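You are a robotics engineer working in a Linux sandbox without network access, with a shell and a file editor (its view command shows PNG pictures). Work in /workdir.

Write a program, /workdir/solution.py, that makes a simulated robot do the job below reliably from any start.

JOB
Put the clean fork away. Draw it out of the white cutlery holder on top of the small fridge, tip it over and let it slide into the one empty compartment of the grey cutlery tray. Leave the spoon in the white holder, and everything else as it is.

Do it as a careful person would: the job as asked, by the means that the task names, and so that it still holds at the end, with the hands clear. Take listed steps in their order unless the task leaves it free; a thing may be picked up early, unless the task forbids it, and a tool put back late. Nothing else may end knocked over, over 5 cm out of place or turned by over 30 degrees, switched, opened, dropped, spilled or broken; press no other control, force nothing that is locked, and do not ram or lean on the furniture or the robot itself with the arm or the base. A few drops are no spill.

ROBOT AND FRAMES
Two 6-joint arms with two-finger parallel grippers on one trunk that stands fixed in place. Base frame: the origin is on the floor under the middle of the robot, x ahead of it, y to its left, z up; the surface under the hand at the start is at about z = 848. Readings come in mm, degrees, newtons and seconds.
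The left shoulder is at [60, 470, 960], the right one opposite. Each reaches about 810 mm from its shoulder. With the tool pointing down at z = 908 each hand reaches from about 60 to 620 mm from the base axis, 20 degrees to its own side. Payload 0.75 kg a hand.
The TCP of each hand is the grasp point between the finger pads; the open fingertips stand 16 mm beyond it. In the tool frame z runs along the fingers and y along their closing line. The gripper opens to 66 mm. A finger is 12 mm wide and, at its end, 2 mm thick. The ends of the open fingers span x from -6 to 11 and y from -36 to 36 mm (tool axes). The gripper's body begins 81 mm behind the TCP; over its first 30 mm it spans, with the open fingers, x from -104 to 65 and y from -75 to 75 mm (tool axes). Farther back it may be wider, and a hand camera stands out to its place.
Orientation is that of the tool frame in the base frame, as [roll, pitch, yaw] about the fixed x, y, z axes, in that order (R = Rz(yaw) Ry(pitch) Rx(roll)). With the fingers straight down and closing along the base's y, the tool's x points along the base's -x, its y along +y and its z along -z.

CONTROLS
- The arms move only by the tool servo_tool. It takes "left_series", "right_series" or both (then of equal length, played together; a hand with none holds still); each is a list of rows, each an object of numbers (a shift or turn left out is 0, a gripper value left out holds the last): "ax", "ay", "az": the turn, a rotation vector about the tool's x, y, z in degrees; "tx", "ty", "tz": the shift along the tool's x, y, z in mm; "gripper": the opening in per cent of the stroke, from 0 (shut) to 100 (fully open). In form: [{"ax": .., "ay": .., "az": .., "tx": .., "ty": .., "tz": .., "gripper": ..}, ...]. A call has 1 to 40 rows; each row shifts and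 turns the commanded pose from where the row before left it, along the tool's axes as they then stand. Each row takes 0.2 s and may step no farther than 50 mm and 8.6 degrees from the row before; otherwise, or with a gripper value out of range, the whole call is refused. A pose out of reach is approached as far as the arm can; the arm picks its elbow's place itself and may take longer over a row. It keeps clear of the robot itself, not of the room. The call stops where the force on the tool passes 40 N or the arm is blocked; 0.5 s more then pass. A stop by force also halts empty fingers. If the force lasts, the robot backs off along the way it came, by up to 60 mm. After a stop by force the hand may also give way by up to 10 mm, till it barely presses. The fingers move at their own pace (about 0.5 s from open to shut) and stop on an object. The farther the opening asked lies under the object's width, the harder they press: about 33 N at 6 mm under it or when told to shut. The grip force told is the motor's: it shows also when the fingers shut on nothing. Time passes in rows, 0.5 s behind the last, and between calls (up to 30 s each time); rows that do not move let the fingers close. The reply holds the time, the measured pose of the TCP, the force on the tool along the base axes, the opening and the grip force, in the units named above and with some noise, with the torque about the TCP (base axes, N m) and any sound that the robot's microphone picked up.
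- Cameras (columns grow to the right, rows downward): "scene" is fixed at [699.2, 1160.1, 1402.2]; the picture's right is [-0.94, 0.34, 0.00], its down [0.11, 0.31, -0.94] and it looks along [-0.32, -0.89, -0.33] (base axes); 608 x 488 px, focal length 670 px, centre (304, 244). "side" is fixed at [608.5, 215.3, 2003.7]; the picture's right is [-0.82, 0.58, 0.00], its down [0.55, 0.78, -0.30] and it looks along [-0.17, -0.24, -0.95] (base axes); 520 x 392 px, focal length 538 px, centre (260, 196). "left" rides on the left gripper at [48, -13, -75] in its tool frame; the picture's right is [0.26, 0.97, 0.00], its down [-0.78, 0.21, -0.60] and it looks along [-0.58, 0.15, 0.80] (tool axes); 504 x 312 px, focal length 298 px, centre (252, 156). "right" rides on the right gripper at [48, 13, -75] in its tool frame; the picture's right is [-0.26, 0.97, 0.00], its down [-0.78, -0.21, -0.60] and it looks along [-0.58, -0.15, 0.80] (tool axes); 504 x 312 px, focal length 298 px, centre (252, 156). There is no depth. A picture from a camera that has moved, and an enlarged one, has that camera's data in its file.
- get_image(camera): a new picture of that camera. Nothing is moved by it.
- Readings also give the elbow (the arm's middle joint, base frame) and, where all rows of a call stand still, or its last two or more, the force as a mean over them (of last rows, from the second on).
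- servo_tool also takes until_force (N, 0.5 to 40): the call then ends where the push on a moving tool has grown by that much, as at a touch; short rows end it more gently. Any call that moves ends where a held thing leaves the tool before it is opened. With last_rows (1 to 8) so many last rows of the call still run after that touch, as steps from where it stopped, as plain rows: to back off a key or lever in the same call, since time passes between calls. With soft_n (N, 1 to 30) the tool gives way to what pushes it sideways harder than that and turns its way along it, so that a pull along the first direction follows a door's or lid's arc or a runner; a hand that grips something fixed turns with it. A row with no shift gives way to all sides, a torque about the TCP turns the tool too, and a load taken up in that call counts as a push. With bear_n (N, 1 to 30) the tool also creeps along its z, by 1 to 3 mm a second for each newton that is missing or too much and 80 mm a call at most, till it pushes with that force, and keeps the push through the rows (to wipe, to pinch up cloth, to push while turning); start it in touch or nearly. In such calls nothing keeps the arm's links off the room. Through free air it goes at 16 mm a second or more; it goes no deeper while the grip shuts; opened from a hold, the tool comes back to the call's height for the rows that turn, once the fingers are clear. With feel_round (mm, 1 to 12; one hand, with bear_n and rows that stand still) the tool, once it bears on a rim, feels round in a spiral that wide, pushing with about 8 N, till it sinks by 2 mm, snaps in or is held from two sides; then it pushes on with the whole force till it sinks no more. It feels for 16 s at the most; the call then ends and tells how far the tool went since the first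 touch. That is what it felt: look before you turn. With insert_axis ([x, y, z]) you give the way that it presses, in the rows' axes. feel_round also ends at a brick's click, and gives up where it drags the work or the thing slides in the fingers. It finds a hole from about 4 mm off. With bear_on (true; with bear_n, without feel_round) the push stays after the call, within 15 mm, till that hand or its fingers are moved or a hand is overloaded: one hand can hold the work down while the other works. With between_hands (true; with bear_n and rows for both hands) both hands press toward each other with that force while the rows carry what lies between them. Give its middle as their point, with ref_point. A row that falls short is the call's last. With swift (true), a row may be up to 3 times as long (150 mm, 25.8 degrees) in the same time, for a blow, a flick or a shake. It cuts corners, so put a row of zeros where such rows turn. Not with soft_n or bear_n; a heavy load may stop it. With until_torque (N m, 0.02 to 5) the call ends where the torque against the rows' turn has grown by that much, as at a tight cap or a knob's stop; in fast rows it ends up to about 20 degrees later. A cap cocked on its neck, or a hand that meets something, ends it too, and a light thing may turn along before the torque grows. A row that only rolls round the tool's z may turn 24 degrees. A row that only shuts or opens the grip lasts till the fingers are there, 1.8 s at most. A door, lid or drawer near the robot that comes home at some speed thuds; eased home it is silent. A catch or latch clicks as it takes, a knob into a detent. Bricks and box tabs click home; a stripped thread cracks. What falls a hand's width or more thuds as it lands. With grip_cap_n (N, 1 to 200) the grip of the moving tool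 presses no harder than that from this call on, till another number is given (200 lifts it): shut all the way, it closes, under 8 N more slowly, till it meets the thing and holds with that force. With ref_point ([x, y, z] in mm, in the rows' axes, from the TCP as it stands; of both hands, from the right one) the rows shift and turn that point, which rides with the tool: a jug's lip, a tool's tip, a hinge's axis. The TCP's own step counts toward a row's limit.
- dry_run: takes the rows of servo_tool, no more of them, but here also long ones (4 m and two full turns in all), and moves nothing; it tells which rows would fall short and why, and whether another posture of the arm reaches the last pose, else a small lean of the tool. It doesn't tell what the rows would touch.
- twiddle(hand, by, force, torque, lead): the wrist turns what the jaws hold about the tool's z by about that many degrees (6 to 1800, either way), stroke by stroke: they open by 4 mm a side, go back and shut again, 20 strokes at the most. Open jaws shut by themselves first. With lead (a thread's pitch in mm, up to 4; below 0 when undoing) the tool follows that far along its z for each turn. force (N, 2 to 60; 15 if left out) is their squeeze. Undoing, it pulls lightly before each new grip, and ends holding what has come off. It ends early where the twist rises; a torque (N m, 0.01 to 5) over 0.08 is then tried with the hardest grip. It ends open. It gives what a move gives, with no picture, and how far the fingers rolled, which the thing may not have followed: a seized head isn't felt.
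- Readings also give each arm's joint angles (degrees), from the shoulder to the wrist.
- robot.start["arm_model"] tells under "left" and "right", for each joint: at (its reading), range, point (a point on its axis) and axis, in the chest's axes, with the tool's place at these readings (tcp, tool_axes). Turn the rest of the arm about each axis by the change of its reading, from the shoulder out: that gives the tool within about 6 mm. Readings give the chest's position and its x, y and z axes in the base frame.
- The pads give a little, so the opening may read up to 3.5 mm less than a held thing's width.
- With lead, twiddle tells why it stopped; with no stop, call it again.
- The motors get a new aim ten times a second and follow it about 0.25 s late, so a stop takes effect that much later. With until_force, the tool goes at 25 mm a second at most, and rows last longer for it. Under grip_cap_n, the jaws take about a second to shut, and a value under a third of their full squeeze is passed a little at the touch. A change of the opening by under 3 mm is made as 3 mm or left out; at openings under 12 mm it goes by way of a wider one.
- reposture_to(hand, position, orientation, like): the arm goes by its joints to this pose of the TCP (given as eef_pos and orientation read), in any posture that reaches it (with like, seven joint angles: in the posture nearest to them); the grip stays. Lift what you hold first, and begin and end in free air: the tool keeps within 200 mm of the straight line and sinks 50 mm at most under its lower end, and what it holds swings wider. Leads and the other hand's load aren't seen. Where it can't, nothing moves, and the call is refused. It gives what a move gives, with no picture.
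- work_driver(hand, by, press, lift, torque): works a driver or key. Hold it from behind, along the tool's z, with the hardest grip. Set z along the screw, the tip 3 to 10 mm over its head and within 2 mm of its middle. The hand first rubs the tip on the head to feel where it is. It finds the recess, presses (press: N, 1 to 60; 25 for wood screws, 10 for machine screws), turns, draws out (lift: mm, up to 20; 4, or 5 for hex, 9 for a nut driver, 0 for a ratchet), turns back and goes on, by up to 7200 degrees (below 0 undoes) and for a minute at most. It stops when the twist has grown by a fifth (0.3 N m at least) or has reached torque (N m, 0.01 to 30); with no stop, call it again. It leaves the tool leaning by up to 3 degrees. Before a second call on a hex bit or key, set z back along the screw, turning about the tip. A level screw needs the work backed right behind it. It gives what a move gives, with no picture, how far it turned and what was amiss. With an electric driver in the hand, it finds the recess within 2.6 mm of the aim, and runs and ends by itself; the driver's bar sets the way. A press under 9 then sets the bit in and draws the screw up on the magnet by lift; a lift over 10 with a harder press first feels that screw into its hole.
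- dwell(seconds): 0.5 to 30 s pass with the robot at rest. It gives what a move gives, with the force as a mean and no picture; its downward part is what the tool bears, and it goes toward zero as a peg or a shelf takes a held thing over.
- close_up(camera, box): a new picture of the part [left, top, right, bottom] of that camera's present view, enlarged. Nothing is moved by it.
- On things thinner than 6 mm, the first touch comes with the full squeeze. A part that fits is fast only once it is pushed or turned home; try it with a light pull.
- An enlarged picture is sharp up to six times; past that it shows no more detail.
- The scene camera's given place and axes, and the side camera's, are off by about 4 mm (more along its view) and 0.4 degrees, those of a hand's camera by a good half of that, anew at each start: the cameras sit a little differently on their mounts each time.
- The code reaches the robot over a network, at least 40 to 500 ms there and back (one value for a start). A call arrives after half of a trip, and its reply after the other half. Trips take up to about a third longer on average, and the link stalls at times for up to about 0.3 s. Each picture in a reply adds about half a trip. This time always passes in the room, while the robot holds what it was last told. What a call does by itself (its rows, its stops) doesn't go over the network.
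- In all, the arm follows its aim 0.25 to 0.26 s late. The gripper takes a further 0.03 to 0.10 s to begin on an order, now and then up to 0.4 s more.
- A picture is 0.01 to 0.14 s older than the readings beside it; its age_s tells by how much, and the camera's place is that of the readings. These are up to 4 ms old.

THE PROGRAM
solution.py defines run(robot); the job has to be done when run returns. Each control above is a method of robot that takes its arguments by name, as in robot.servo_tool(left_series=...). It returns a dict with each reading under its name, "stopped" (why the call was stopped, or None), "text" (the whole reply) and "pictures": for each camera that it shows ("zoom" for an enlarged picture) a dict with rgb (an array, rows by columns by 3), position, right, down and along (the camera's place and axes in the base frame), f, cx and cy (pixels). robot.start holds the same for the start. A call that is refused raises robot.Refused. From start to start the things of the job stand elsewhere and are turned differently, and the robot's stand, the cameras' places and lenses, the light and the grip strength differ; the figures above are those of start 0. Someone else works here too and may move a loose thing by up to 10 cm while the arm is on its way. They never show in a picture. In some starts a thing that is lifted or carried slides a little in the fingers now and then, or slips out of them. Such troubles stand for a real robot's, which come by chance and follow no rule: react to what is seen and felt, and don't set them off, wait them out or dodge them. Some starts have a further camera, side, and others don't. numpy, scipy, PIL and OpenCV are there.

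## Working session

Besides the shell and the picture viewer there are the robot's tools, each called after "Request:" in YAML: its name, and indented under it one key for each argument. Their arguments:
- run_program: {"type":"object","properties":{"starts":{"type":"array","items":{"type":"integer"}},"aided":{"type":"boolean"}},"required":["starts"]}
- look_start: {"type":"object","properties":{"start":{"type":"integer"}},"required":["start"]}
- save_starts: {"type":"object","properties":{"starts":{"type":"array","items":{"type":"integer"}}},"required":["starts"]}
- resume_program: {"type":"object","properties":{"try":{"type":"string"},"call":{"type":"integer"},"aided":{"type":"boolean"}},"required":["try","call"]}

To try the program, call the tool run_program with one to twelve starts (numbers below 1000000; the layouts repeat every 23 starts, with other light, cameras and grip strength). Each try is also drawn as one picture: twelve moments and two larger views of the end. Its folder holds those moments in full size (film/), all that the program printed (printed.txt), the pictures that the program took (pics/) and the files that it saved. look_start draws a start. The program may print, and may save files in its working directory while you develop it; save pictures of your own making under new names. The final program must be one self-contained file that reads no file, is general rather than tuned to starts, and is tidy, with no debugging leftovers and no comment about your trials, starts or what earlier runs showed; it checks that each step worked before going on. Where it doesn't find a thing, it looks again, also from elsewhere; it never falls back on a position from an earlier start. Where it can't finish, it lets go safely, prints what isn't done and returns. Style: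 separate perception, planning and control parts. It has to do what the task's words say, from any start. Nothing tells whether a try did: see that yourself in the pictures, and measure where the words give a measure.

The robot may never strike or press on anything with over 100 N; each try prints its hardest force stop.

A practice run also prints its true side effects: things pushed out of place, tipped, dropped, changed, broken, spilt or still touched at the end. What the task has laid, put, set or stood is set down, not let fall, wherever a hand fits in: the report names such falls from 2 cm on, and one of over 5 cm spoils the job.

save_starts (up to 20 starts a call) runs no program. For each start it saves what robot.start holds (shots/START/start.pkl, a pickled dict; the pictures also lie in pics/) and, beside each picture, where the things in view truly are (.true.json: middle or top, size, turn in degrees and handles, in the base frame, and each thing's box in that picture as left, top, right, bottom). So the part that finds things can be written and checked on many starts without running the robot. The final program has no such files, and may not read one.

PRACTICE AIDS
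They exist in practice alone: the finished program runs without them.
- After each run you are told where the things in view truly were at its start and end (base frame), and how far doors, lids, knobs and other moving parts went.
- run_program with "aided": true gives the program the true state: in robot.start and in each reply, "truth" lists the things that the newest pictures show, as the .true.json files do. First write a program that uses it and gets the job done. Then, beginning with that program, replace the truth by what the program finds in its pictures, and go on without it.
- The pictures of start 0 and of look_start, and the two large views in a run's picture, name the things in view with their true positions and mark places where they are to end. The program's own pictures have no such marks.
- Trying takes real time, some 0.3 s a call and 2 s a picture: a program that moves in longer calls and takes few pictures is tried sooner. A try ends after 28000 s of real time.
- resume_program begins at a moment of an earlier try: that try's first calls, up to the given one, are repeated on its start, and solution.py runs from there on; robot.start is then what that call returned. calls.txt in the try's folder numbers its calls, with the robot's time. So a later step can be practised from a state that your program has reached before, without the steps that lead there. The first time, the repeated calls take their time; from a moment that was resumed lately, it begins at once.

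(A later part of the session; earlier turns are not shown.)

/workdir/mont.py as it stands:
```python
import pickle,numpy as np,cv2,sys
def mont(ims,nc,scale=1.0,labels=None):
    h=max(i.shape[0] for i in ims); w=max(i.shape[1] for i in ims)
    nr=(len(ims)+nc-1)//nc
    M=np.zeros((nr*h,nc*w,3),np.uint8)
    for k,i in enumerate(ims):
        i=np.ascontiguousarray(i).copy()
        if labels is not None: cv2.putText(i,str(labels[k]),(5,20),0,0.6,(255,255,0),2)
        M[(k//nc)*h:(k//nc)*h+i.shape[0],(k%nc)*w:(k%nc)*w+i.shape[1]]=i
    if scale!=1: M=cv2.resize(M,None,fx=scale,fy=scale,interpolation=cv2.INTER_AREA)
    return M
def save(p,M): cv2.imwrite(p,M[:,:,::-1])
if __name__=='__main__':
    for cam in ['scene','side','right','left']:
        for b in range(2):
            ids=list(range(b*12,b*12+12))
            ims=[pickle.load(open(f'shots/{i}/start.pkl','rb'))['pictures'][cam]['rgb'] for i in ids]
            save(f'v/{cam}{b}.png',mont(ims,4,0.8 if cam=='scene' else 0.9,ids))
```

View /workdir/v/scene0.png

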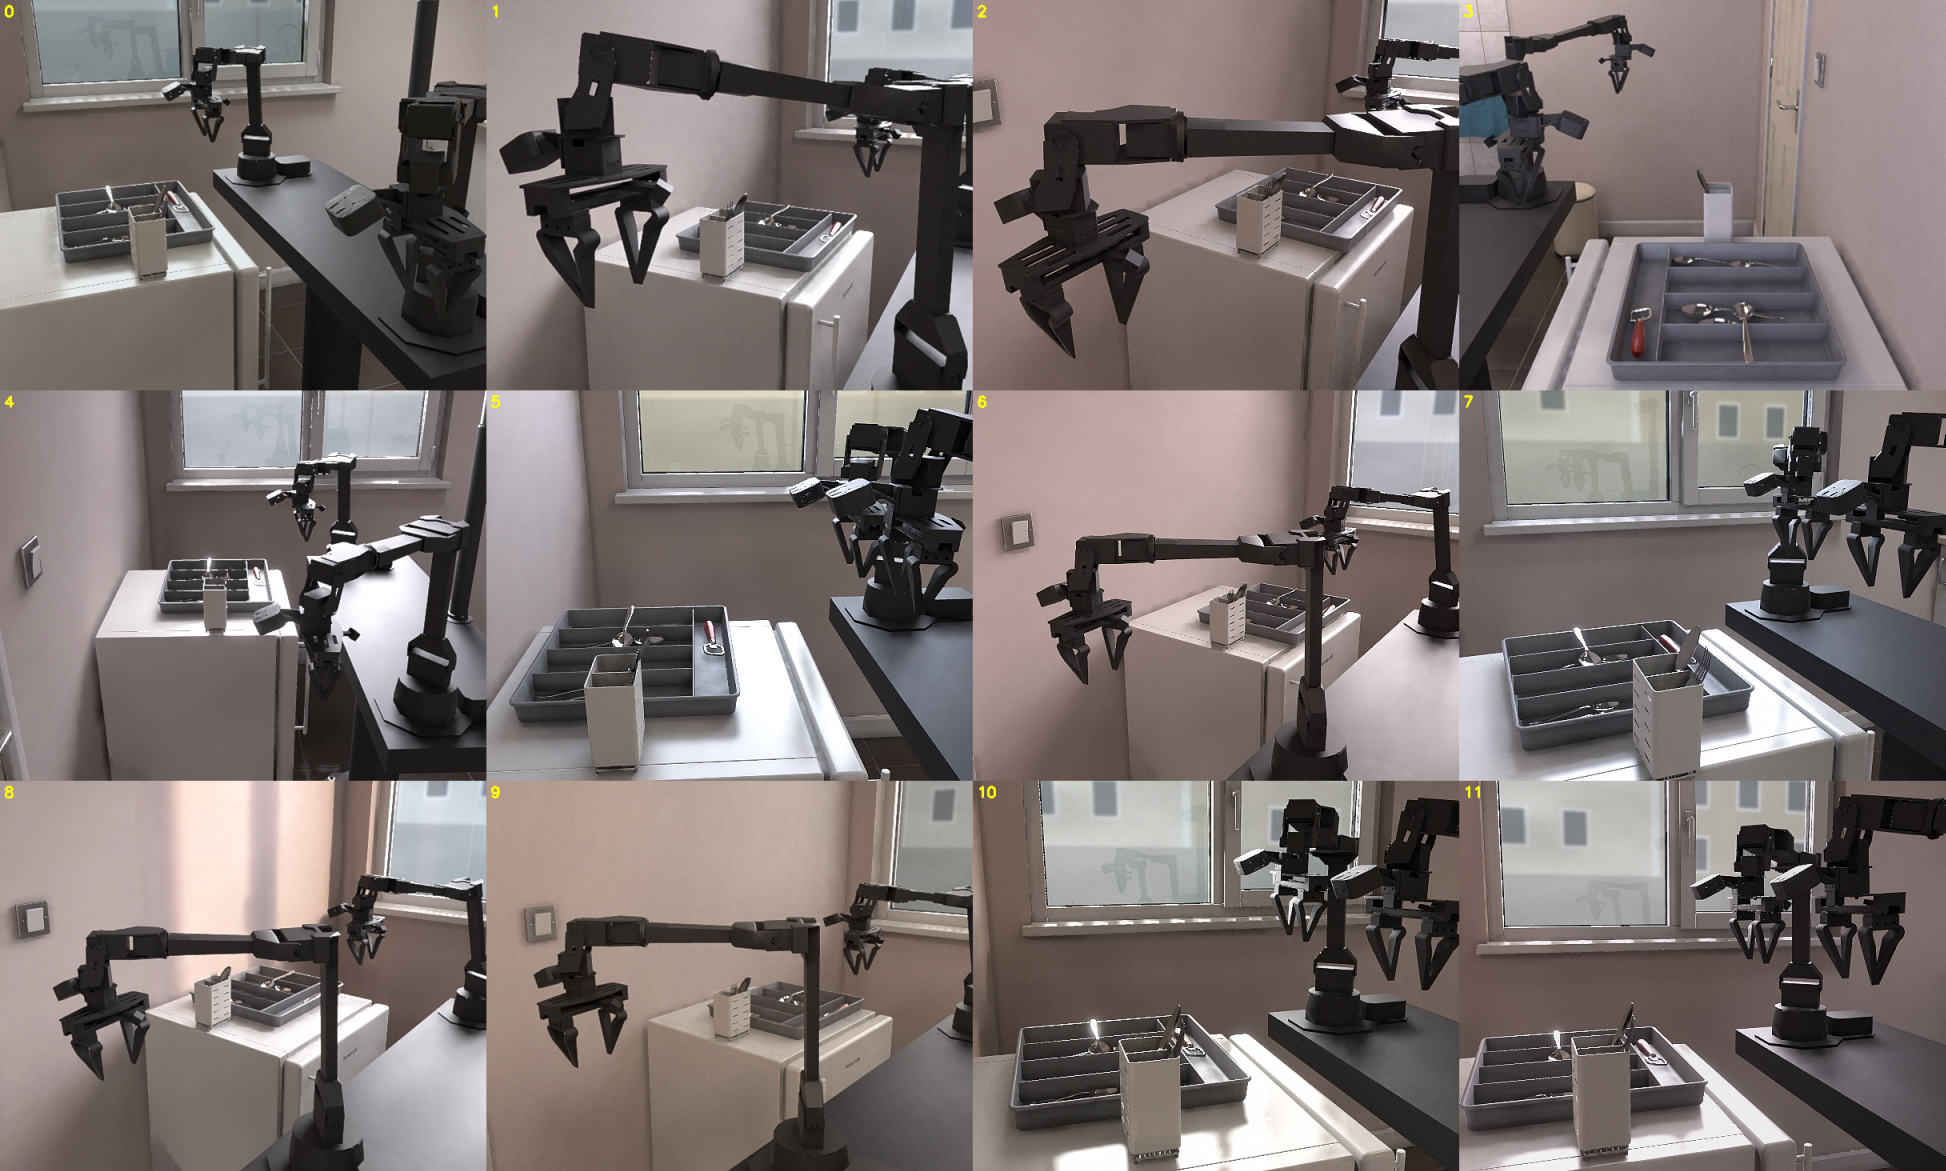

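View /workdir/v/side0.png

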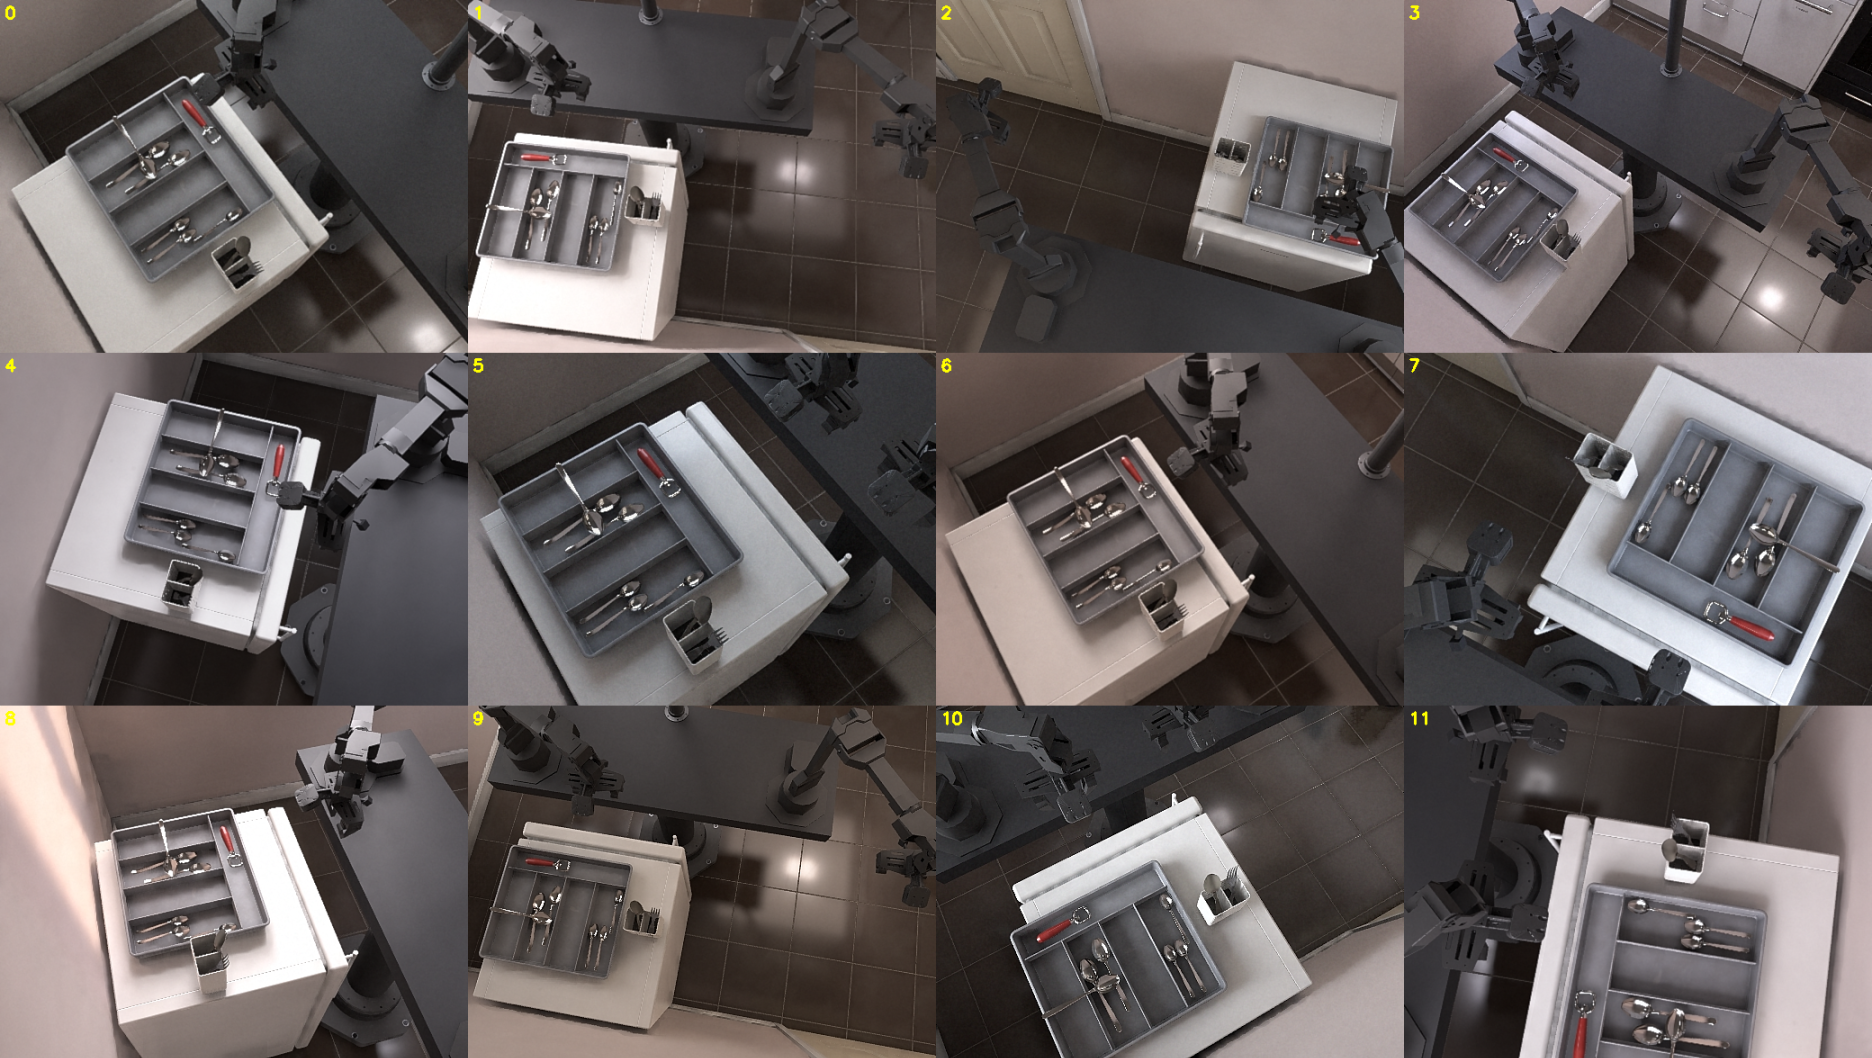

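View /workdir/v/right0.png

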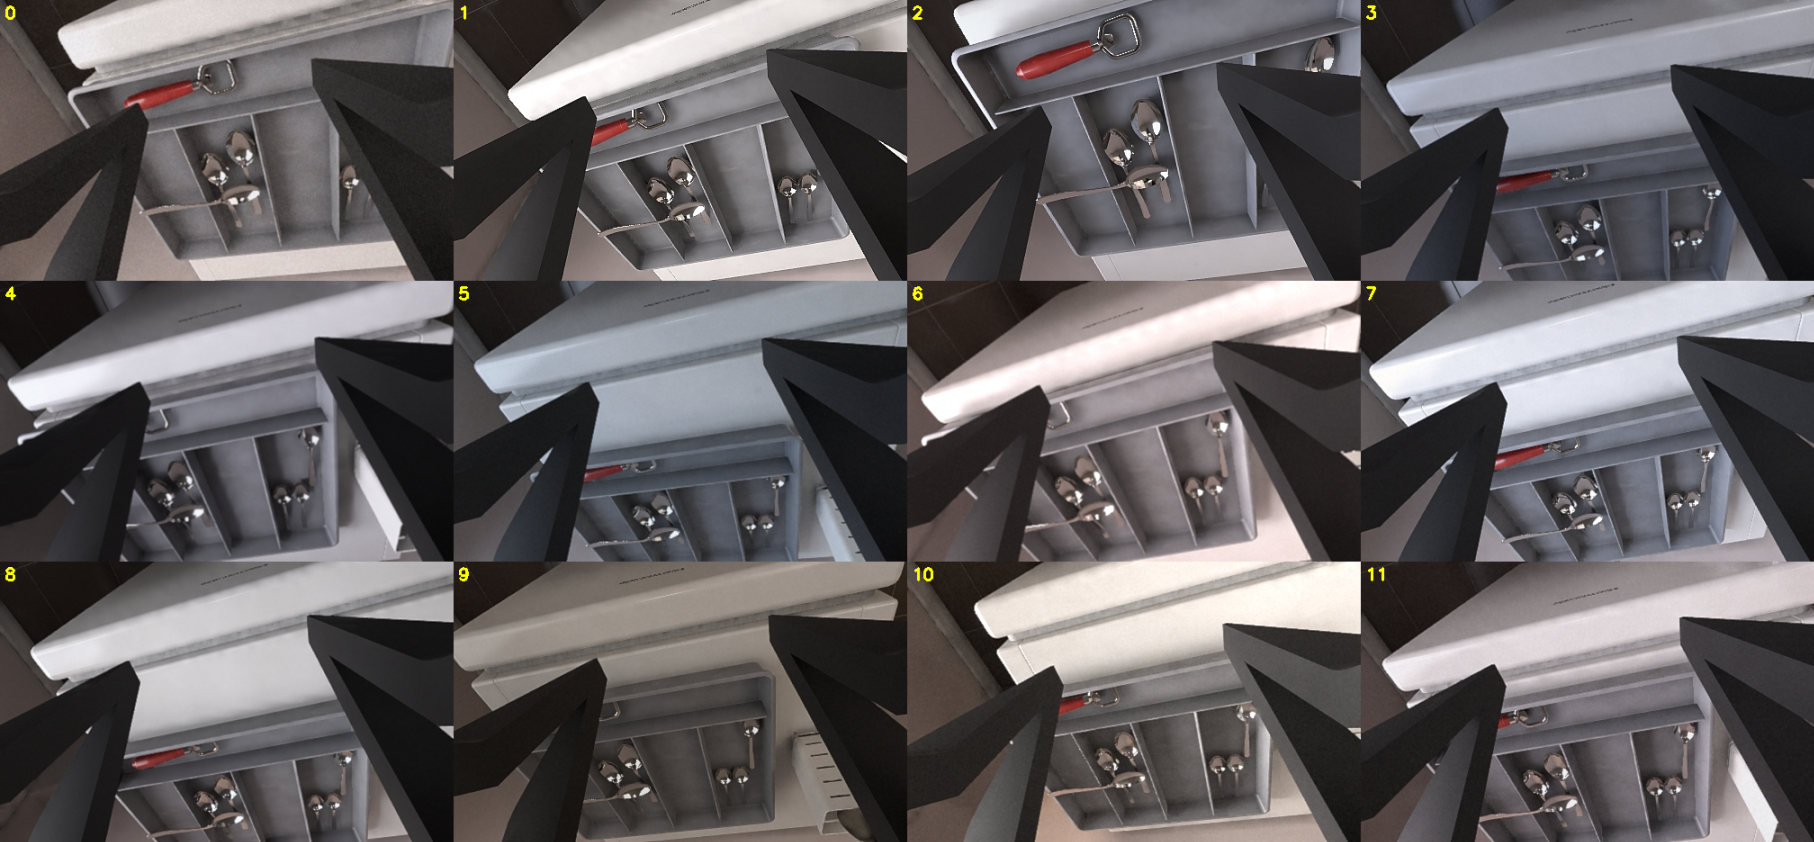

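View /workdir/v/side1.png

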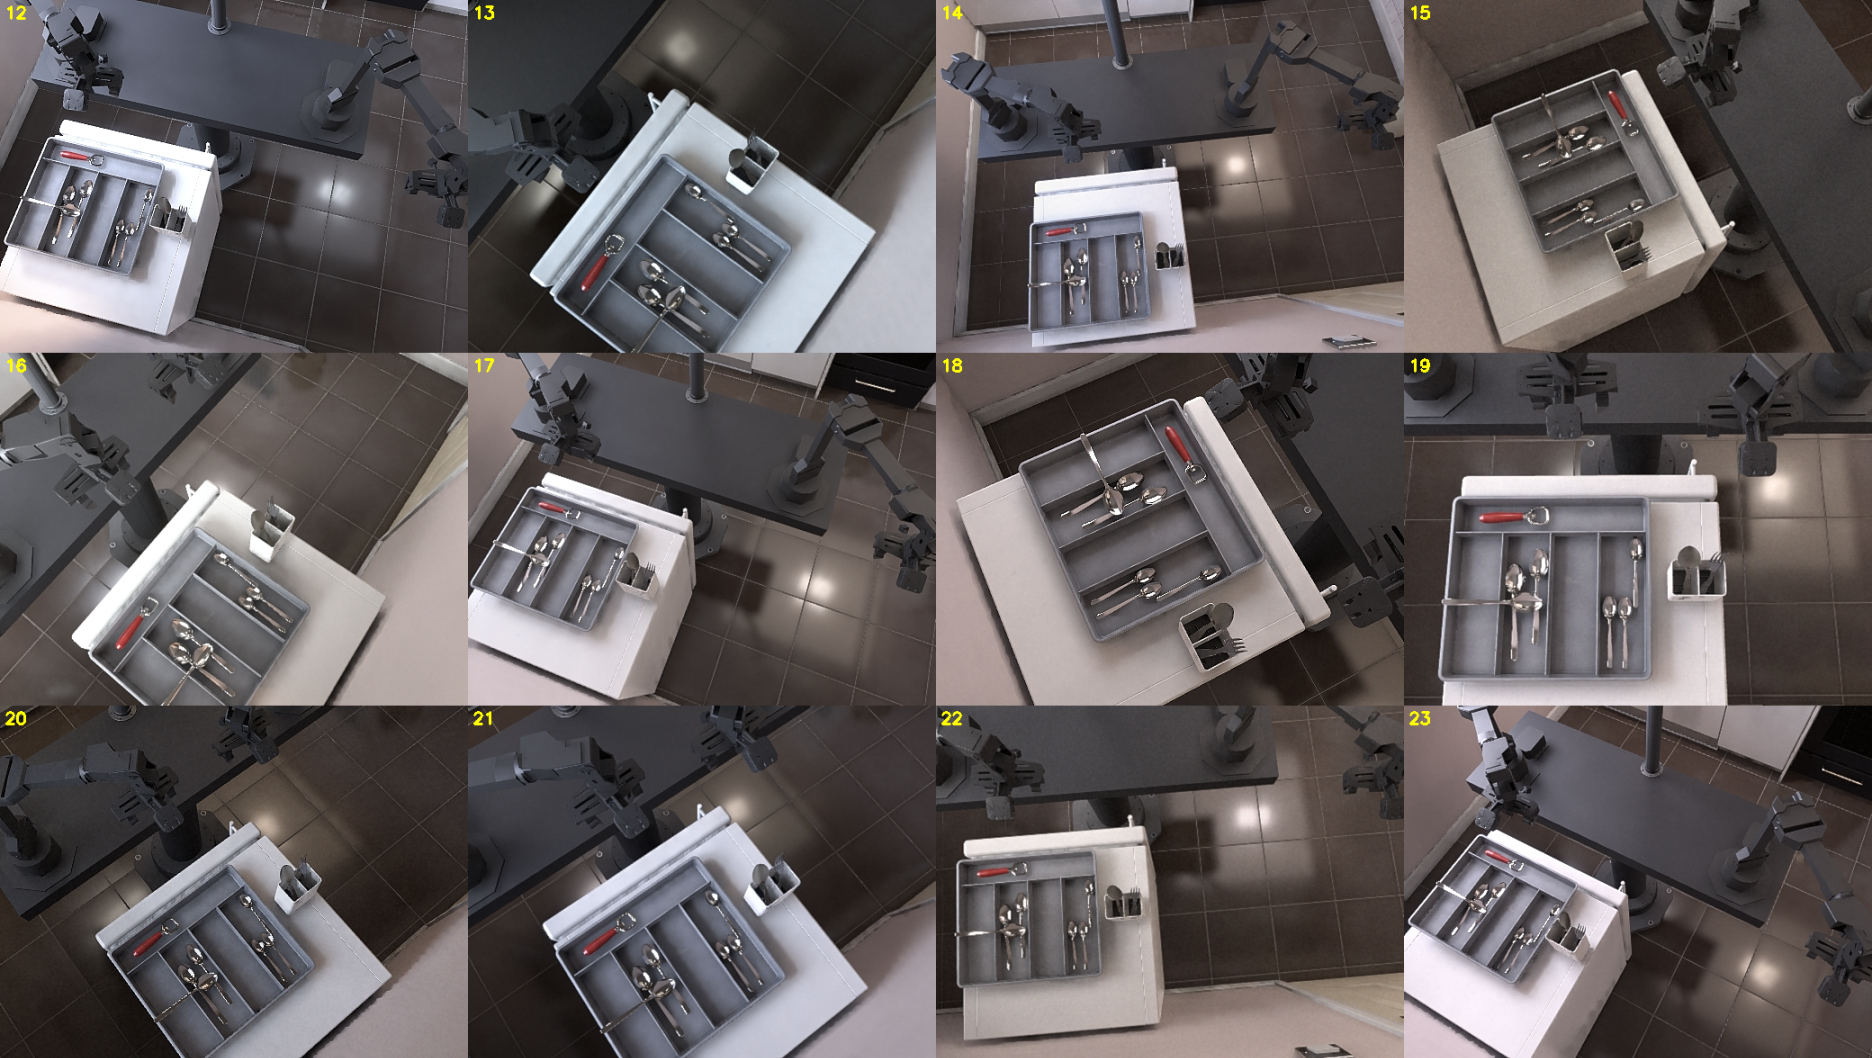

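```bash
cd /workdir; cat > crop.py <<'E'
import pickle,json,glob,numpy as np,cv2
from mont import *
def proj(p,X):
    d=np.array(X,float)-p['position']; z=d@p['along']
    return np.array([p['cx']+p['f']*(d@p['right'])/z,p['cy']+p['f']*(d@p['down'])/z]),z
def things(i):
    th={}
    for f in glob.glob(f'shots/{i}/pics/*.true.json'):
        for t in json.load(open(f))['things']:
            th[t['name']+('_goal' if 'top' in t else '')]=t
    return th
if __name__=='__main__':
  ims=[];lab=[]
  for i in [5,7,10,11,18,19,20,21,16,22,3,26]:
    s=pickle.load(open(f'shots/{i}/start.pkl','rb'))
    p=s['pictures']['scene']; c=np.array(things(i)['fork']['centre'])+[0,-20,-10]
    uv,z=proj(p,c); r=int(p['f']*120/z)
    im=cv2.getRectSubPix(p['rgb'],(2*r,2*r),tuple(uv))
    ims.append(cv2.resize(im,(450,450),interpolation=cv2.INTER_CUBIC));lab.append(i)
  save('v/a.png',mont(ims,4,1,lab))
E
python3 crop.py
```

```text
(no output)
```

View /workdir/v/a.png

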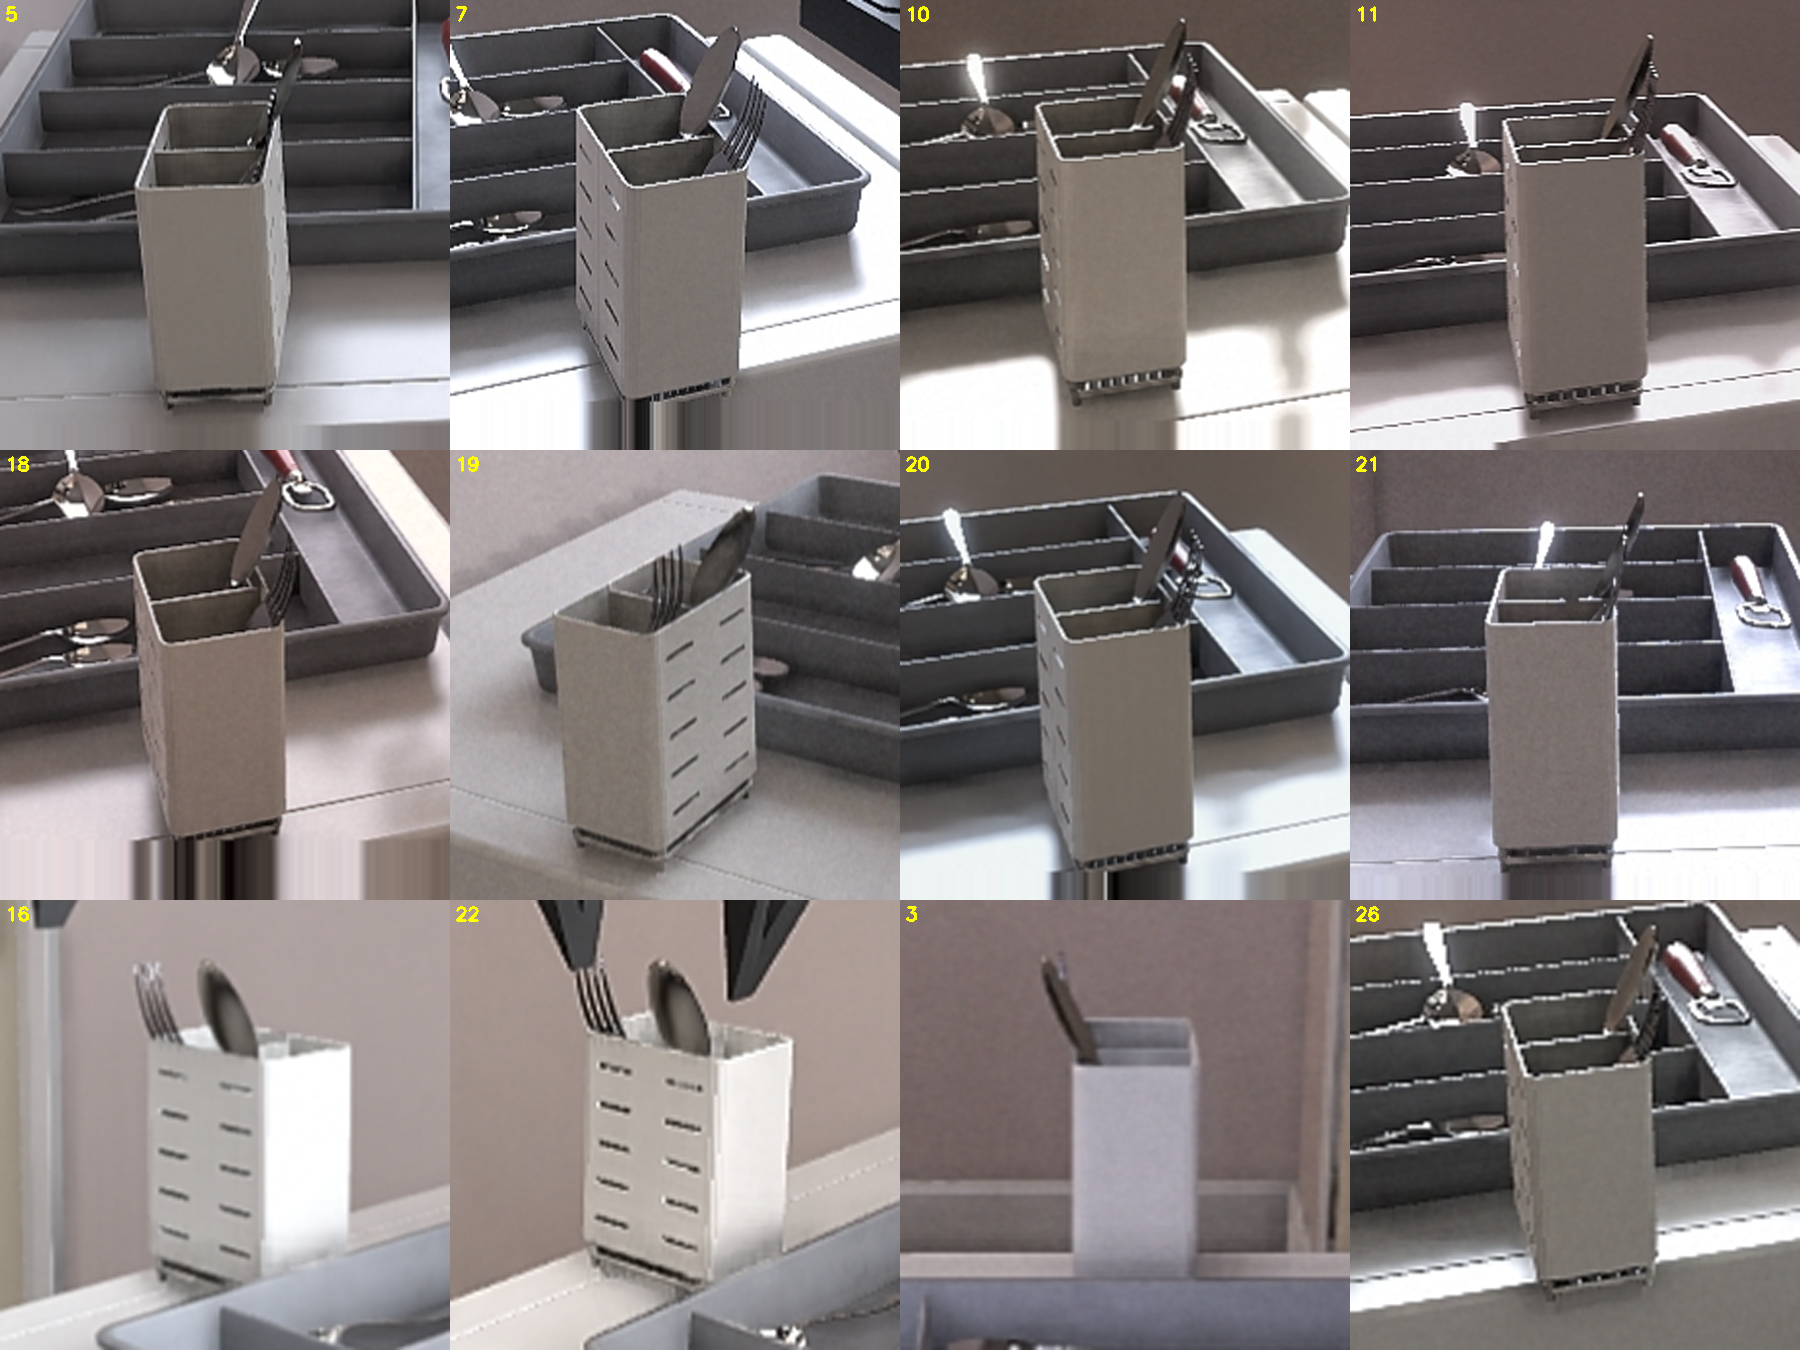

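```bash
cd /workdir; mkdir -p src; cat > kin.py <<'E'
import numpy as np
from scipy.spatial.transform import Rotation as Rot
def unit(v):
    v=np.asarray(v,float); return v/np.linalg.norm(v)
def pose(R,p):
    T=np.eye(4); T[:3,:3]=R; T[:3,3]=p; return T
def rotv(v): return Rot.from_rotvec(v).as_matrix()
def frame(z,y):
    z=unit(z); y=unit(np.asarray(y,float)-z*np.dot(y,z)); return np.column_stack([np.cross(y,z),y,z])
class Arm:
    def __init__(s,start,side):
        m=start['arm_model'][side]; k=[i for i,r in enumerate(m['range']) if r[1]>r[0]]
        s.k=k; c=np.array(start['chest position'])
        s.q0=np.array(m['at'])[k]; s.rng=np.array(m['range'])[k]
        s.pt=np.array(m['point'])[k]+c; s.ax=np.array([unit(a) for a in np.array(m['axis'])[k]])
        s.T0=pose(Rot.from_matrix(np.array(m['tool_axes']).T).as_matrix(),np.array(m['tcp'])+c)
    def fk(s,q,jac=False):
        T=np.eye(4); ax=[];pt=[]
        for i in range(6):
            ax.append(T[:3,:3]@s.ax[i]); pt.append(T[:3,:3]@s.pt[i]+T[:3,3])
            R=rotv(s.ax[i]*np.radians(q[i]-s.q0[i])); T=T@pose(R,s.pt[i]-R@s.pt[i])
        T=T@s.T0
        if not jac: return T
        ax=np.array(ax);pt=np.array(pt)
        return T,np.vstack([np.cross(ax,T[:3,3]-pt).T,200*ax.T])
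    def ik(s,T,q):
        q=np.array(q,float)
        for _ in range(60):
            C,J=s.fk(q,True)
            e=np.r_[T[:3,3]-C[:3,3],200*Rot.from_matrix(T[:3,:3]@C[:3,:3].T).as_rotvec()]
            if np.linalg.norm(e)<0.05: break
            d=np.degrees(J.T@np.linalg.solve(J@J.T+25*np.eye(6),e)); d*=min(1,15/np.abs(d).max())
            q=np.clip(q+d,s.rng[:,0],s.rng[:,1])
        return q,np.linalg.norm(e)
E
cat > t1.py <<'E'
from kin import *; from crop import *
np.set_printoptions(precision=0,suppress=True,linewidth=150)
s=pickle.load(open('shots/0/start.pkl','rb'))
L=Arm(s,'left');R=Arm(s,'right')
qL=[35,10,80,0,70,0]; qR=[40,10,80,0,70,0]
print(L.fk(qL)*[100,100,100,1]); print(R.fk(qR)*[100,100,100,1])
for i in [0,2,3,5,14,20]:
    t=things(i); f=np.array(t['fork']['centre'])+[-27,10,62]; g=np.array(t['cutlery tray_goal']['top'])
    print(i,f,g)
    for z in [(0.2,-0.2,-1),(0.2,-.6,-.77),(.15,-.9,-.4),(.15,-1,0)]:
      for sg in (1,-1):
        q,e=L.ik(pose(frame(z,(sg,0,0.2*sg)),f),[35,10,80,0,70,-60*sg]); print('   L',z,sg,q,round(e))
    for th in (0,20,30):
        a=np.radians(th); q,e=R.ik(pose(frame((np.sin(a),0,-np.cos(a)),(0,1,0)),g+[-60,0,14]),qR); print('   R',th,q,round(e))
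E
python3 t1.py
```

```text
[[ -77.   57.   28.  453.]
 [  54.   82.  -20.  195.]
 [ -34.   -0.  -94. 1057.]
 [   0.    0.    0.    1.]]
[[ -72.  -64.   26.  427.]
 [ -60.   77.   22. -162.]
 [ -34.    0.  -94. 1057.]
 [   0.    0.    0.    1.]]
0 [ 503.  146. 1009.] [ 569. -122.  854.]
   L (0.2, -0.2, -1) 1 [ 35.  28.  60.   3.  76. -56.] 0
   L (0.2, -0.2, -1) -1 [ 35.  28.  60.   3.  76. 124.] 0
   L (0.2, -0.6, -0.77) 1 [ 27.  20.  82.  34.  54. -80.] 0
   L (0.2, -0.6, -0.77) -1 [27. 20. 82. 34. 54. 99.] 0
   L (0.15, -0.9, -0.4) 1 [  19.   22.   94.   78.   55. -119.] 0
   L (0.15, -0.9, -0.4) -1 [19. 22. 94. 78. 55. 61.] 0
   L (0.15, -1, 0) 1 [  17.   29.   99.  106.   70. -143.] 0
   L (0.15, -1, 0) -1 [ 17.  29.  99. 107.  70.  37.] 0
   R 0 [38. 51. 46.  0. 83. 38.] 0
   R 20 [ 42.  39.  71. -16.  56.  50.] 0
   R 30 [ 45.  35.  80. -29.  46.  62.] 0
2 [ 482.   96. 1009.] [ 548. -172.  854.]
   L (0.2, -0.2, -1) 1 [ 41.  32.  54.   1.  78. -50.] 0
   L (0.2, -0.2, -1) -1 [ 41.  32.  54.   1.  78. 130.] 0
   L (0.2, -0.6, -0.77) 1 [ 34.  21.  79.  30.  51. -73.] 0
   L (0.2, -0.6, -0.77) -1 [ 34.  21.  79.  30.  51. 107.] 0
   L (0.15, -0.9, -0.4) 1 [  26.   22.   94.   80.   49. -118.] 0
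   L (0.15, -0.9, -0.4) -1 [26. 22. 94. 80. 49. 62.] 0
   L (0.15, -1, 0) 1 [  24.   28.  100.  112.   65. -145.] 0
   L (0.15, -1, 0) -1 [ 24.  28. 100. 112.  65.  35.] 0
   R 0 [35. 39. 68.  0. 73. 35.] 0
   R 20 [ 40.  30.  87. -17.  49.  49.] 0
   R 30 [ 42.  27.  95. -32.  39.  64.] 0
3 [ 579.  184. 1003.] [643. -90. 854.]
   L (0.2, -0.2, -1) 1 [ 27.  42.  38.   5.  85. -64.] 0
   L (0.2, -0.2, -1) -1 [ 27.  42.  38.   5.  85. 116.] 0
   L (0.2, -0.6, -0.77) 1 [ 19.  32.  64.  34.  63. -84.] 0
   L (0.2, -0.6, -0.77) -1 [19. 32. 64. 34. 63. 96.] 0
   L (0.15, -0.9, -0.4) 1 [  12.   33.   75.   72.   63. -114.] 0
   L (0.15, -0.9, -0.4) -1 [12. 34. 75. 72. 63. 66.] 0
   L (0.15, -1, 0) 1 [  10.   40.   80.  100.   74. -133.] 0
   L (0.15, -1, 0) -1 [ 10.  40.  80. 100.  74.  47.] 0
   R 0 [36. 62. 25.  0. 90. 36.] 42
   R 20 [ 40.  62.  27. -13.  76.  41.] 0
   R 30 [ 42.  52.  48. -23.  58.  50.] 0
5 [ 612.   96. 1009.] [ 678. -172.  854.]
   L (0.2, -0.2, -1) 1 [ 33.  53.  20.   3.  90. -57.] 50
   L (0.2, -0.2, -1) -1 [ 33.  51.  23.   3.  88. 122.] 48
   L (0.2, -0.6, -0.77) 1 [ 26.  59.  11.  27.  81. -64.] 0
   L (0.2, -0.6, -0.77) -1 [ 26.  59.  11.  27.  81. 116.] 0
   L (0.15, -0.9, -0.4) 1 [ 20.  46.  50.  66.  60. -98.] 0
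   L (0.15, -0.9, -0.4) -1 [20. 46. 50. 66. 60. 82.] 0
   L (0.15, -1, 0) 1 [  19.   50.   59.  100.   64. -123.] 0
   L (0.15, -1, 0) -1 [ 19.  50.  59. 100.  64.  57.] 0
   R 0 [28. 63. 17.  0. 96. 28.] 46
   R 20 [ 31.  53.  44. -11.  66.  34.] 0
   R 30 [ 33.  46.  60. -21.  50.  43.] 0
14 [ 617.  146. 1009.] [ 683. -122.  854.]
   L (0.2, -0.2, -1) 1 [ 29.  52.  20.   4.  92. -62.] 32
   L (0.2, -0.2, -1) -1 [ 29.  50.  24.   4.  89. 118.] 29
   L (0.2, -0.6, -0.77) 1 [ 22.  46.  36.  31.  72. -74.] 0
   L (0.2, -0.6, -0.77) -1 [ 22.  46.  36.  31.  72. 106.] 0
   L (0.15, -0.9, -0.4) 1 [  15.   44.   56.   68.   64. -103.] 0
   L (0.15, -0.9, -0.4) -1 [15. 44. 56. 68. 64. 77.] 0
   L (0.15, -1, 0) 1 [  14.   48.   63.   98.   69. -124.] 0
   L (0.15, -1, 0) -1 [13. 48. 63. 98. 70. 56.] 0
   R 0 [32. 63. 24.  0. 90. 32.] 55
   R 20 [ 35.  70.   2. -11.  87.  34.] 7
   R 30 [ 37.  56.  41. -20.  60.  44.] 0
20 [ 576.   46. 1009.] [ 642. -222.  854.]
   L (0.2, -0.2, -1) 1 [ 39.  53.  20.   2.  90. -52.] 50
   L (0.2, -0.2, -1) -1 [ 39.  62.   2.   2.  99. 128.] 50
   L (0.2, -0.6, -0.77) 1 [ 33.  51.  27.  25.  71. -62.] 0
   L (0.2, -0.6, -0.77) -1 [ 33.  51.  27.  25.  71. 118.] 0
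   L (0.15, -0.9, -0.4) 1 [ 27.  43.  57.  68.  53. -98.] 0
   L (0.15, -0.9, -0.4) -1 [27. 43. 57. 68. 53. 81.] 0
   L (0.15, -1, 0) 1 [  25.   47.   66.  104.   59. -128.] 0
   L (0.15, -1, 0) -1 [ 25.  47.  66. 104.  59.  52.] 0
   R 0 [25. 54. 39.  0. 86. 25.] 0
   R 20 [ 29.  39.  71. -12.  53.  34.] 0
   R 30 [ 30.  35.  81. -23.  40.  45.] 0
```

```bash
cd /workdir; cat > src/x_base.py <<'E'
import pickle, time
LOG=[]
def read_pose(r,h): return pose(Rot.from_euler('xyz',r[h+'_orientation'],degrees=True).as_matrix(),r[h+'_eef_pos'])
def rows_between(A,B,mm=25,deg=6):
    rv=Rot.from_matrix(A[:3,:3].T@B[:3,:3]).as_rotvec(); d=B[:3,3]-A[:3,3]
    n=int(max(1,np.ceil(np.linalg.norm(d)/mm),np.ceil(np.degrees(np.linalg.norm(rv))/deg)))
    out=[]
    for i in range(n):
        R=A[:3,:3]@rotv(rv*i/n); t=R.T@d/n; a=np.degrees(rv/n)
        out.append(dict(tx=float(t[0]),ty=float(t[1]),tz=float(t[2]),ax=float(a[0]),ay=float(a[1]),az=float(a[2])))
    return out
def diff(A,B): return np.round(np.r_[B[:3,3]-A[:3,3],np.degrees(Rot.from_matrix(B[:3,:3]@A[:3,:3].T).as_rotvec())],1)
class X:
    def __init__(s,robot):
        s.r=robot; s.last=robot.start; s.cmd={h:read_pose(s.last,h) for h in('left','right')}; LOG.append(('start',robot.start))
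    def call(s,tag,name,**k):
        t=time.time(); r=getattr(s.r,name)(**k); LOG.append((tag,r))
        if 'left_eef_pos' in r: s.last=r
        print(tag,name,'t',r.get('time'),'real',round(time.time()-t,1),'stop',r.get('stopped'),list(r.get('pictures',{})))
        return r
    def move(s,h,T,tag='mv',mm=25,deg=6,grip=None,**k):
        rows=rows_between(s.cmd[h],T,mm,deg)
        if grip is not None:
            for r in rows: r['gripper']=grip
        for i in range(0,len(rows),40):
            r=s.call(tag,'servo_tool',**{h+'_series':rows[i:i+40]},**k)
        s.cmd[h]=T.copy(); print('   err',diff(T,read_pose(r,h)),r[h+'_joint angles'],r[h+'_wrist_force'],r[h+'_opening'],r[h+'_grip_force'])
        return r
    def save(s): pickle.dump(LOG,open('log.pkl','wb'))
def proj(p,X):
    d=np.array(X,float)-p['position']; z=d@p['along']
    return np.array([p['cx']+p['f']*(d@p['right'])/z,p['cy']+p['f']*(d@p['down'])/z]),z
def truth(r,name,key='centre'):
    for t in r['truth']:
        if t['name']==name and key in t: return t
E
cat > src/e1.py <<'E'
def run(robot):
    x=X(robot); print(robot.start.keys())
    try:
        f=np.array(truth(robot.start,'fork')['centre'])+[-27,10,62]
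        g=np.array(truth(robot.start,'cutlery tray','top')['top'])
        for i in range(3):
            r=x.move('left',x.cmd['left'],'still')
        print(r['text'])
        R=frame((.15,-.9,-.4),(-1,0,-.2))
        r=x.move('left',pose(R,f-R[:,2]*150+[0,0,30]),'L150',40,8)
        for i in range(2): r=x.move('left',x.cmd['left'],'still')
        r=x.call('img','get_image',camera='left'); print(r['text']); print(r.keys())
        r=x.move('left',pose(R,f-R[:,2]*70+[0,0,10]),'L70')
        r=x.call('img','get_image',camera='left')
        uv,z=proj(r['pictures']['left'],f)
        r=x.call('zoom','close_up',camera='left',box=[int(uv[0]-100),max(0,int(uv[1]-62)),int(uv[0]+100),int(uv[1]+62)]); print(r['text']); print({k:v for k,v in r['pictures']['zoom'].items() if k!='rgb'},r['pictures']['zoom']['rgb'].shape)
        R=frame((.7,-.5,-.5),(0.5,0.7,0))
        r=x.move('left',pose(R,f-R[:,2]*80+[0,0,10]),'Lb')
        r=x.call('img','get_image',camera='left')
        R=frame((.9,-.1,-.4),(0,1,0))
        r=x.move('left',pose(R,f-R[:,2]*80+[0,0,10]),'Lc')
        r=x.call('img','get_image',camera='left')
        uv,z=proj(r['pictures']['left'],f)
        r=x.call('zoom','close_up',camera='left',box=[int(uv[0]-100),max(0,int(uv[1]-62)),int(uv[0]+100),int(uv[1]+62)])
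        for cam in('scene','side'):
            uv,z=proj(robot.start['pictures'][cam],f-[0,20,10])
            r=x.call('zoom','close_up',camera=cam,box=[int(uv[0]-50),int(uv[1]-40),int(uv[0]+50),int(uv[1]+40)])
        R=frame((0,0,-1),(0,1,0))
        r=x.move('right',pose(R,g+[-200,-30,260]),'Ra')
        r=x.call('img','get_image',camera='right')
        R=frame((.5,0,-.866),(0,1,0))
        r=x.move('right',pose(R,g+[-80,0,120]),'Rb',grip=30)
        r=x.call('img','get_image',camera='right')
        r=x.move('right',pose(R,g+[-80,0,60]),'Rc',grip=0)
        r=x.call('img','get_image',camera='right')
    finally: x.save()
E
cat kin.py src/x_base.py src/e1.py > solution.py
```

```text
(no output)
```

Request:
run_program:
  starts: [19]
  aided: true

```text
start 19: the program ran to its end; ended at 24 s after 23 calls; force stops 0; side effects: none; picture: runs/003_start19/film.png
truly, at the start (base frame, mm): fork middle [535.0, 136.0, 947.0], turned 160.0 degrees; cutlery tray top [574.0, -122.0, 854.0], turned 90.0 degrees; tablespoon middle [533.0, 95.0, 951.0], turned -175.0 degrees; cutlery holder middle [541.0, 110.0, 917.0], turned 90.0 degrees; bottle opener middle [399.0, -250.0, 866.0], turned 94.0 degrees; teaspoon middle [515.0, -1.0, 861.0], turned -180.0 degrees; spoon middle [561.0, -197.0, 863.0], turned 179.0 degrees; cutlery tray middle [541.0, -170.0, 870.0], turned 90.0 degrees; spoon middle [591.0, -240.0, 863.0], turned -179.0 degrees; spoon middle [575.0, -278.0, 885.0], turned 89.0 degrees; teaspoon middle [631.0, -52.0, 861.0], turned -180.0 degrees; teaspoon middle [633.0, -22.0, 861.0], turned -180.0 degrees
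truly, at the end (base frame, mm): fork middle [535.0, 136.0, 947.0], turned 160.0 degrees; cutlery tray top [574.0, -122.0, 854.0], turned 90.0 degrees; tablespoon middle [533.0, 95.0, 951.0], turned -175.0 degrees; cutlery tray middle [541.0, -170.0, 870.0], turned 90.0 degrees; spoon middle [561.0, -197.0, 863.0], turned 179.0 degrees; teaspoon middle [515.0, -1.0, 861.0], turned -180.0 degrees; teaspoon middle [631.0, -52.0, 861.0], turned -180.0 degrees; spoon middle [591.0, -240.0, 863.0], turned -179.0 degrees; teaspoon middle [633.0, -22.0, 861.0], turned -180.0 degrees; spoon middle [575.0, -278.0, 885.0], turned 89.0 degrees; cutlery holder middle [541.0, 110.0, 917.0], turned 90.0 degrees; bottle opener middle [399.0, -250.0, 866.0], turned 94.0 degrees
59.9, 12.5, 0.0, 70.6, 0.1, 97.5, 59.7]
right_elbow: [122.2, -363.9, 1239.9]
left joints allow a turn about the tool's z of: [220.0, -120.0]
chest position: [-0.1, -0.0, 960.3]
chest axes: [[1.0, 0.0, 0.0], [0.0, 1.0, 0.0], [0.0, 0.0, 1.0]]
L150 servo_tool t 5.9 real 2.6 stop None []
   err [-1.8  0.4  3.7 -0.1 -0.7 -0.7] [1.0, 8.3, 0.0, 94.5, 68.7, 75.9, 67.1] [1.7, 0.3, 4.8] 66.0 0.0
still servo_tool t 6.8 real 1.0 stop None []
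   err [-1.1  0.6  3.9 -0.5 -0.5 -0.5] [0.9, 8.3, 0.0, 94.6, 69.1, 75.8, 67.1] [2.2, 0.4, 4.8] 66.0 0.1
still servo_tool t 7.6 real 0.5 stop None []
   err [-1.1  0.7  3.7 -0.5 -0.5 -0.4] [0.9, 8.3, 0.0, 94.6, 69.2, 75.8, 67.1] [1.1, -0.3, 5.5] 66.0 0.1
img get_image t None real 0.7 stop None ['left']
taken
dict_keys(['stopped', 'text', 'taken', 'truth', 'pictures'])
L70 servo_tool t 9.2 real 1.1 stop None []
   err [ 0.5  0.6  6.1 -0.6 -0.4 -0.1] [10.9, 14.7, 0.0, 95.5, 73.5, 64.2, 63.3] [2.0, 0.8, 4.0] 66.0 0.0
img get_image t None real 0.7 stop None ['left']
zoom close_up t None real 0.6 stop None ['zoom']
2.52 times; it has an f, cx and cy of its own
{'position': array([ 491. ,  258.1, 1127.4]), 'right': array([-0.9862, -0.1654,  0.0066]), 'down': array([-0.146 ,  0.8504, -0.5056]), 'along': array([ 0.0781, -0.4996, -0.8628]), 'f': 748.9, 'cx': 249.5, 'cy': 334.6, 'age_s': 0.111} (312, 504, 3)
Lb servo_tool t 15.2 real 3.7 stop None []
   err [ 2.6 -0.2 -7.   0.2  1.1  0.5] [36.0, -4.6, 0.0, 115.7, -3.1, 10.2, 4.0] [12.2, -8.3, 1.8] 66.0 0.0
img get_image t None real 1.0 stop None ['left']
Lc servo_tool t 17.4 real 1.5 stop None []
   err [-2.3  2.8  1.4 -0.1  0.1 -0.2] [56.7, 3.1, 0.0, 111.0, -79.3, 45.5, 103.5] [-5.4, 10.0, -2.7] 66.0 0.1
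img get_image t None real 0.6 stop None ['left']
zoom close_up t None real 0.6 stop None ['zoom']
zoom close_up t None real 0.9 stop None ['zoom']
zoom close_up t None real 0.7 stop None ['zoom']
Ra servo_tool t 19.8 real 1.5 stop None []
   err [-2.  -3.1  0.6  0.2 -0.1 -0.1] [45.2, 19.7, 0.0, 52.5, 0.1, 107.6, 45.4] [-16.7, -16.8, -15.4] 66.0 0.1
img get_image t None real 0.8 stop None ['right']
Rb servo_tool t 22.3 real 1.6 stop None []
   err [ 0.   0.1  7.2  1.   0.1 -0.4] [46.0, 26.0, 0.0, 73.4, -23.8, 60.6, 54.7] [3.4, 2.7, 7.4] 20.0 0.1
img get_image t None real 1.1 stop None ['right']
Rc servo_tool t 23.7 real 1.0 stop None []
   err [-0.5 -0.1  8.1  0.9 -0.1  0.2] [46.0, 28.8, 0.0, 80.5, -26.6, 51.3, 59.2] [2.6, 4.1, 7.2] 0.0 25.2
img get_image t None real 0.7 stop None ['right']
```

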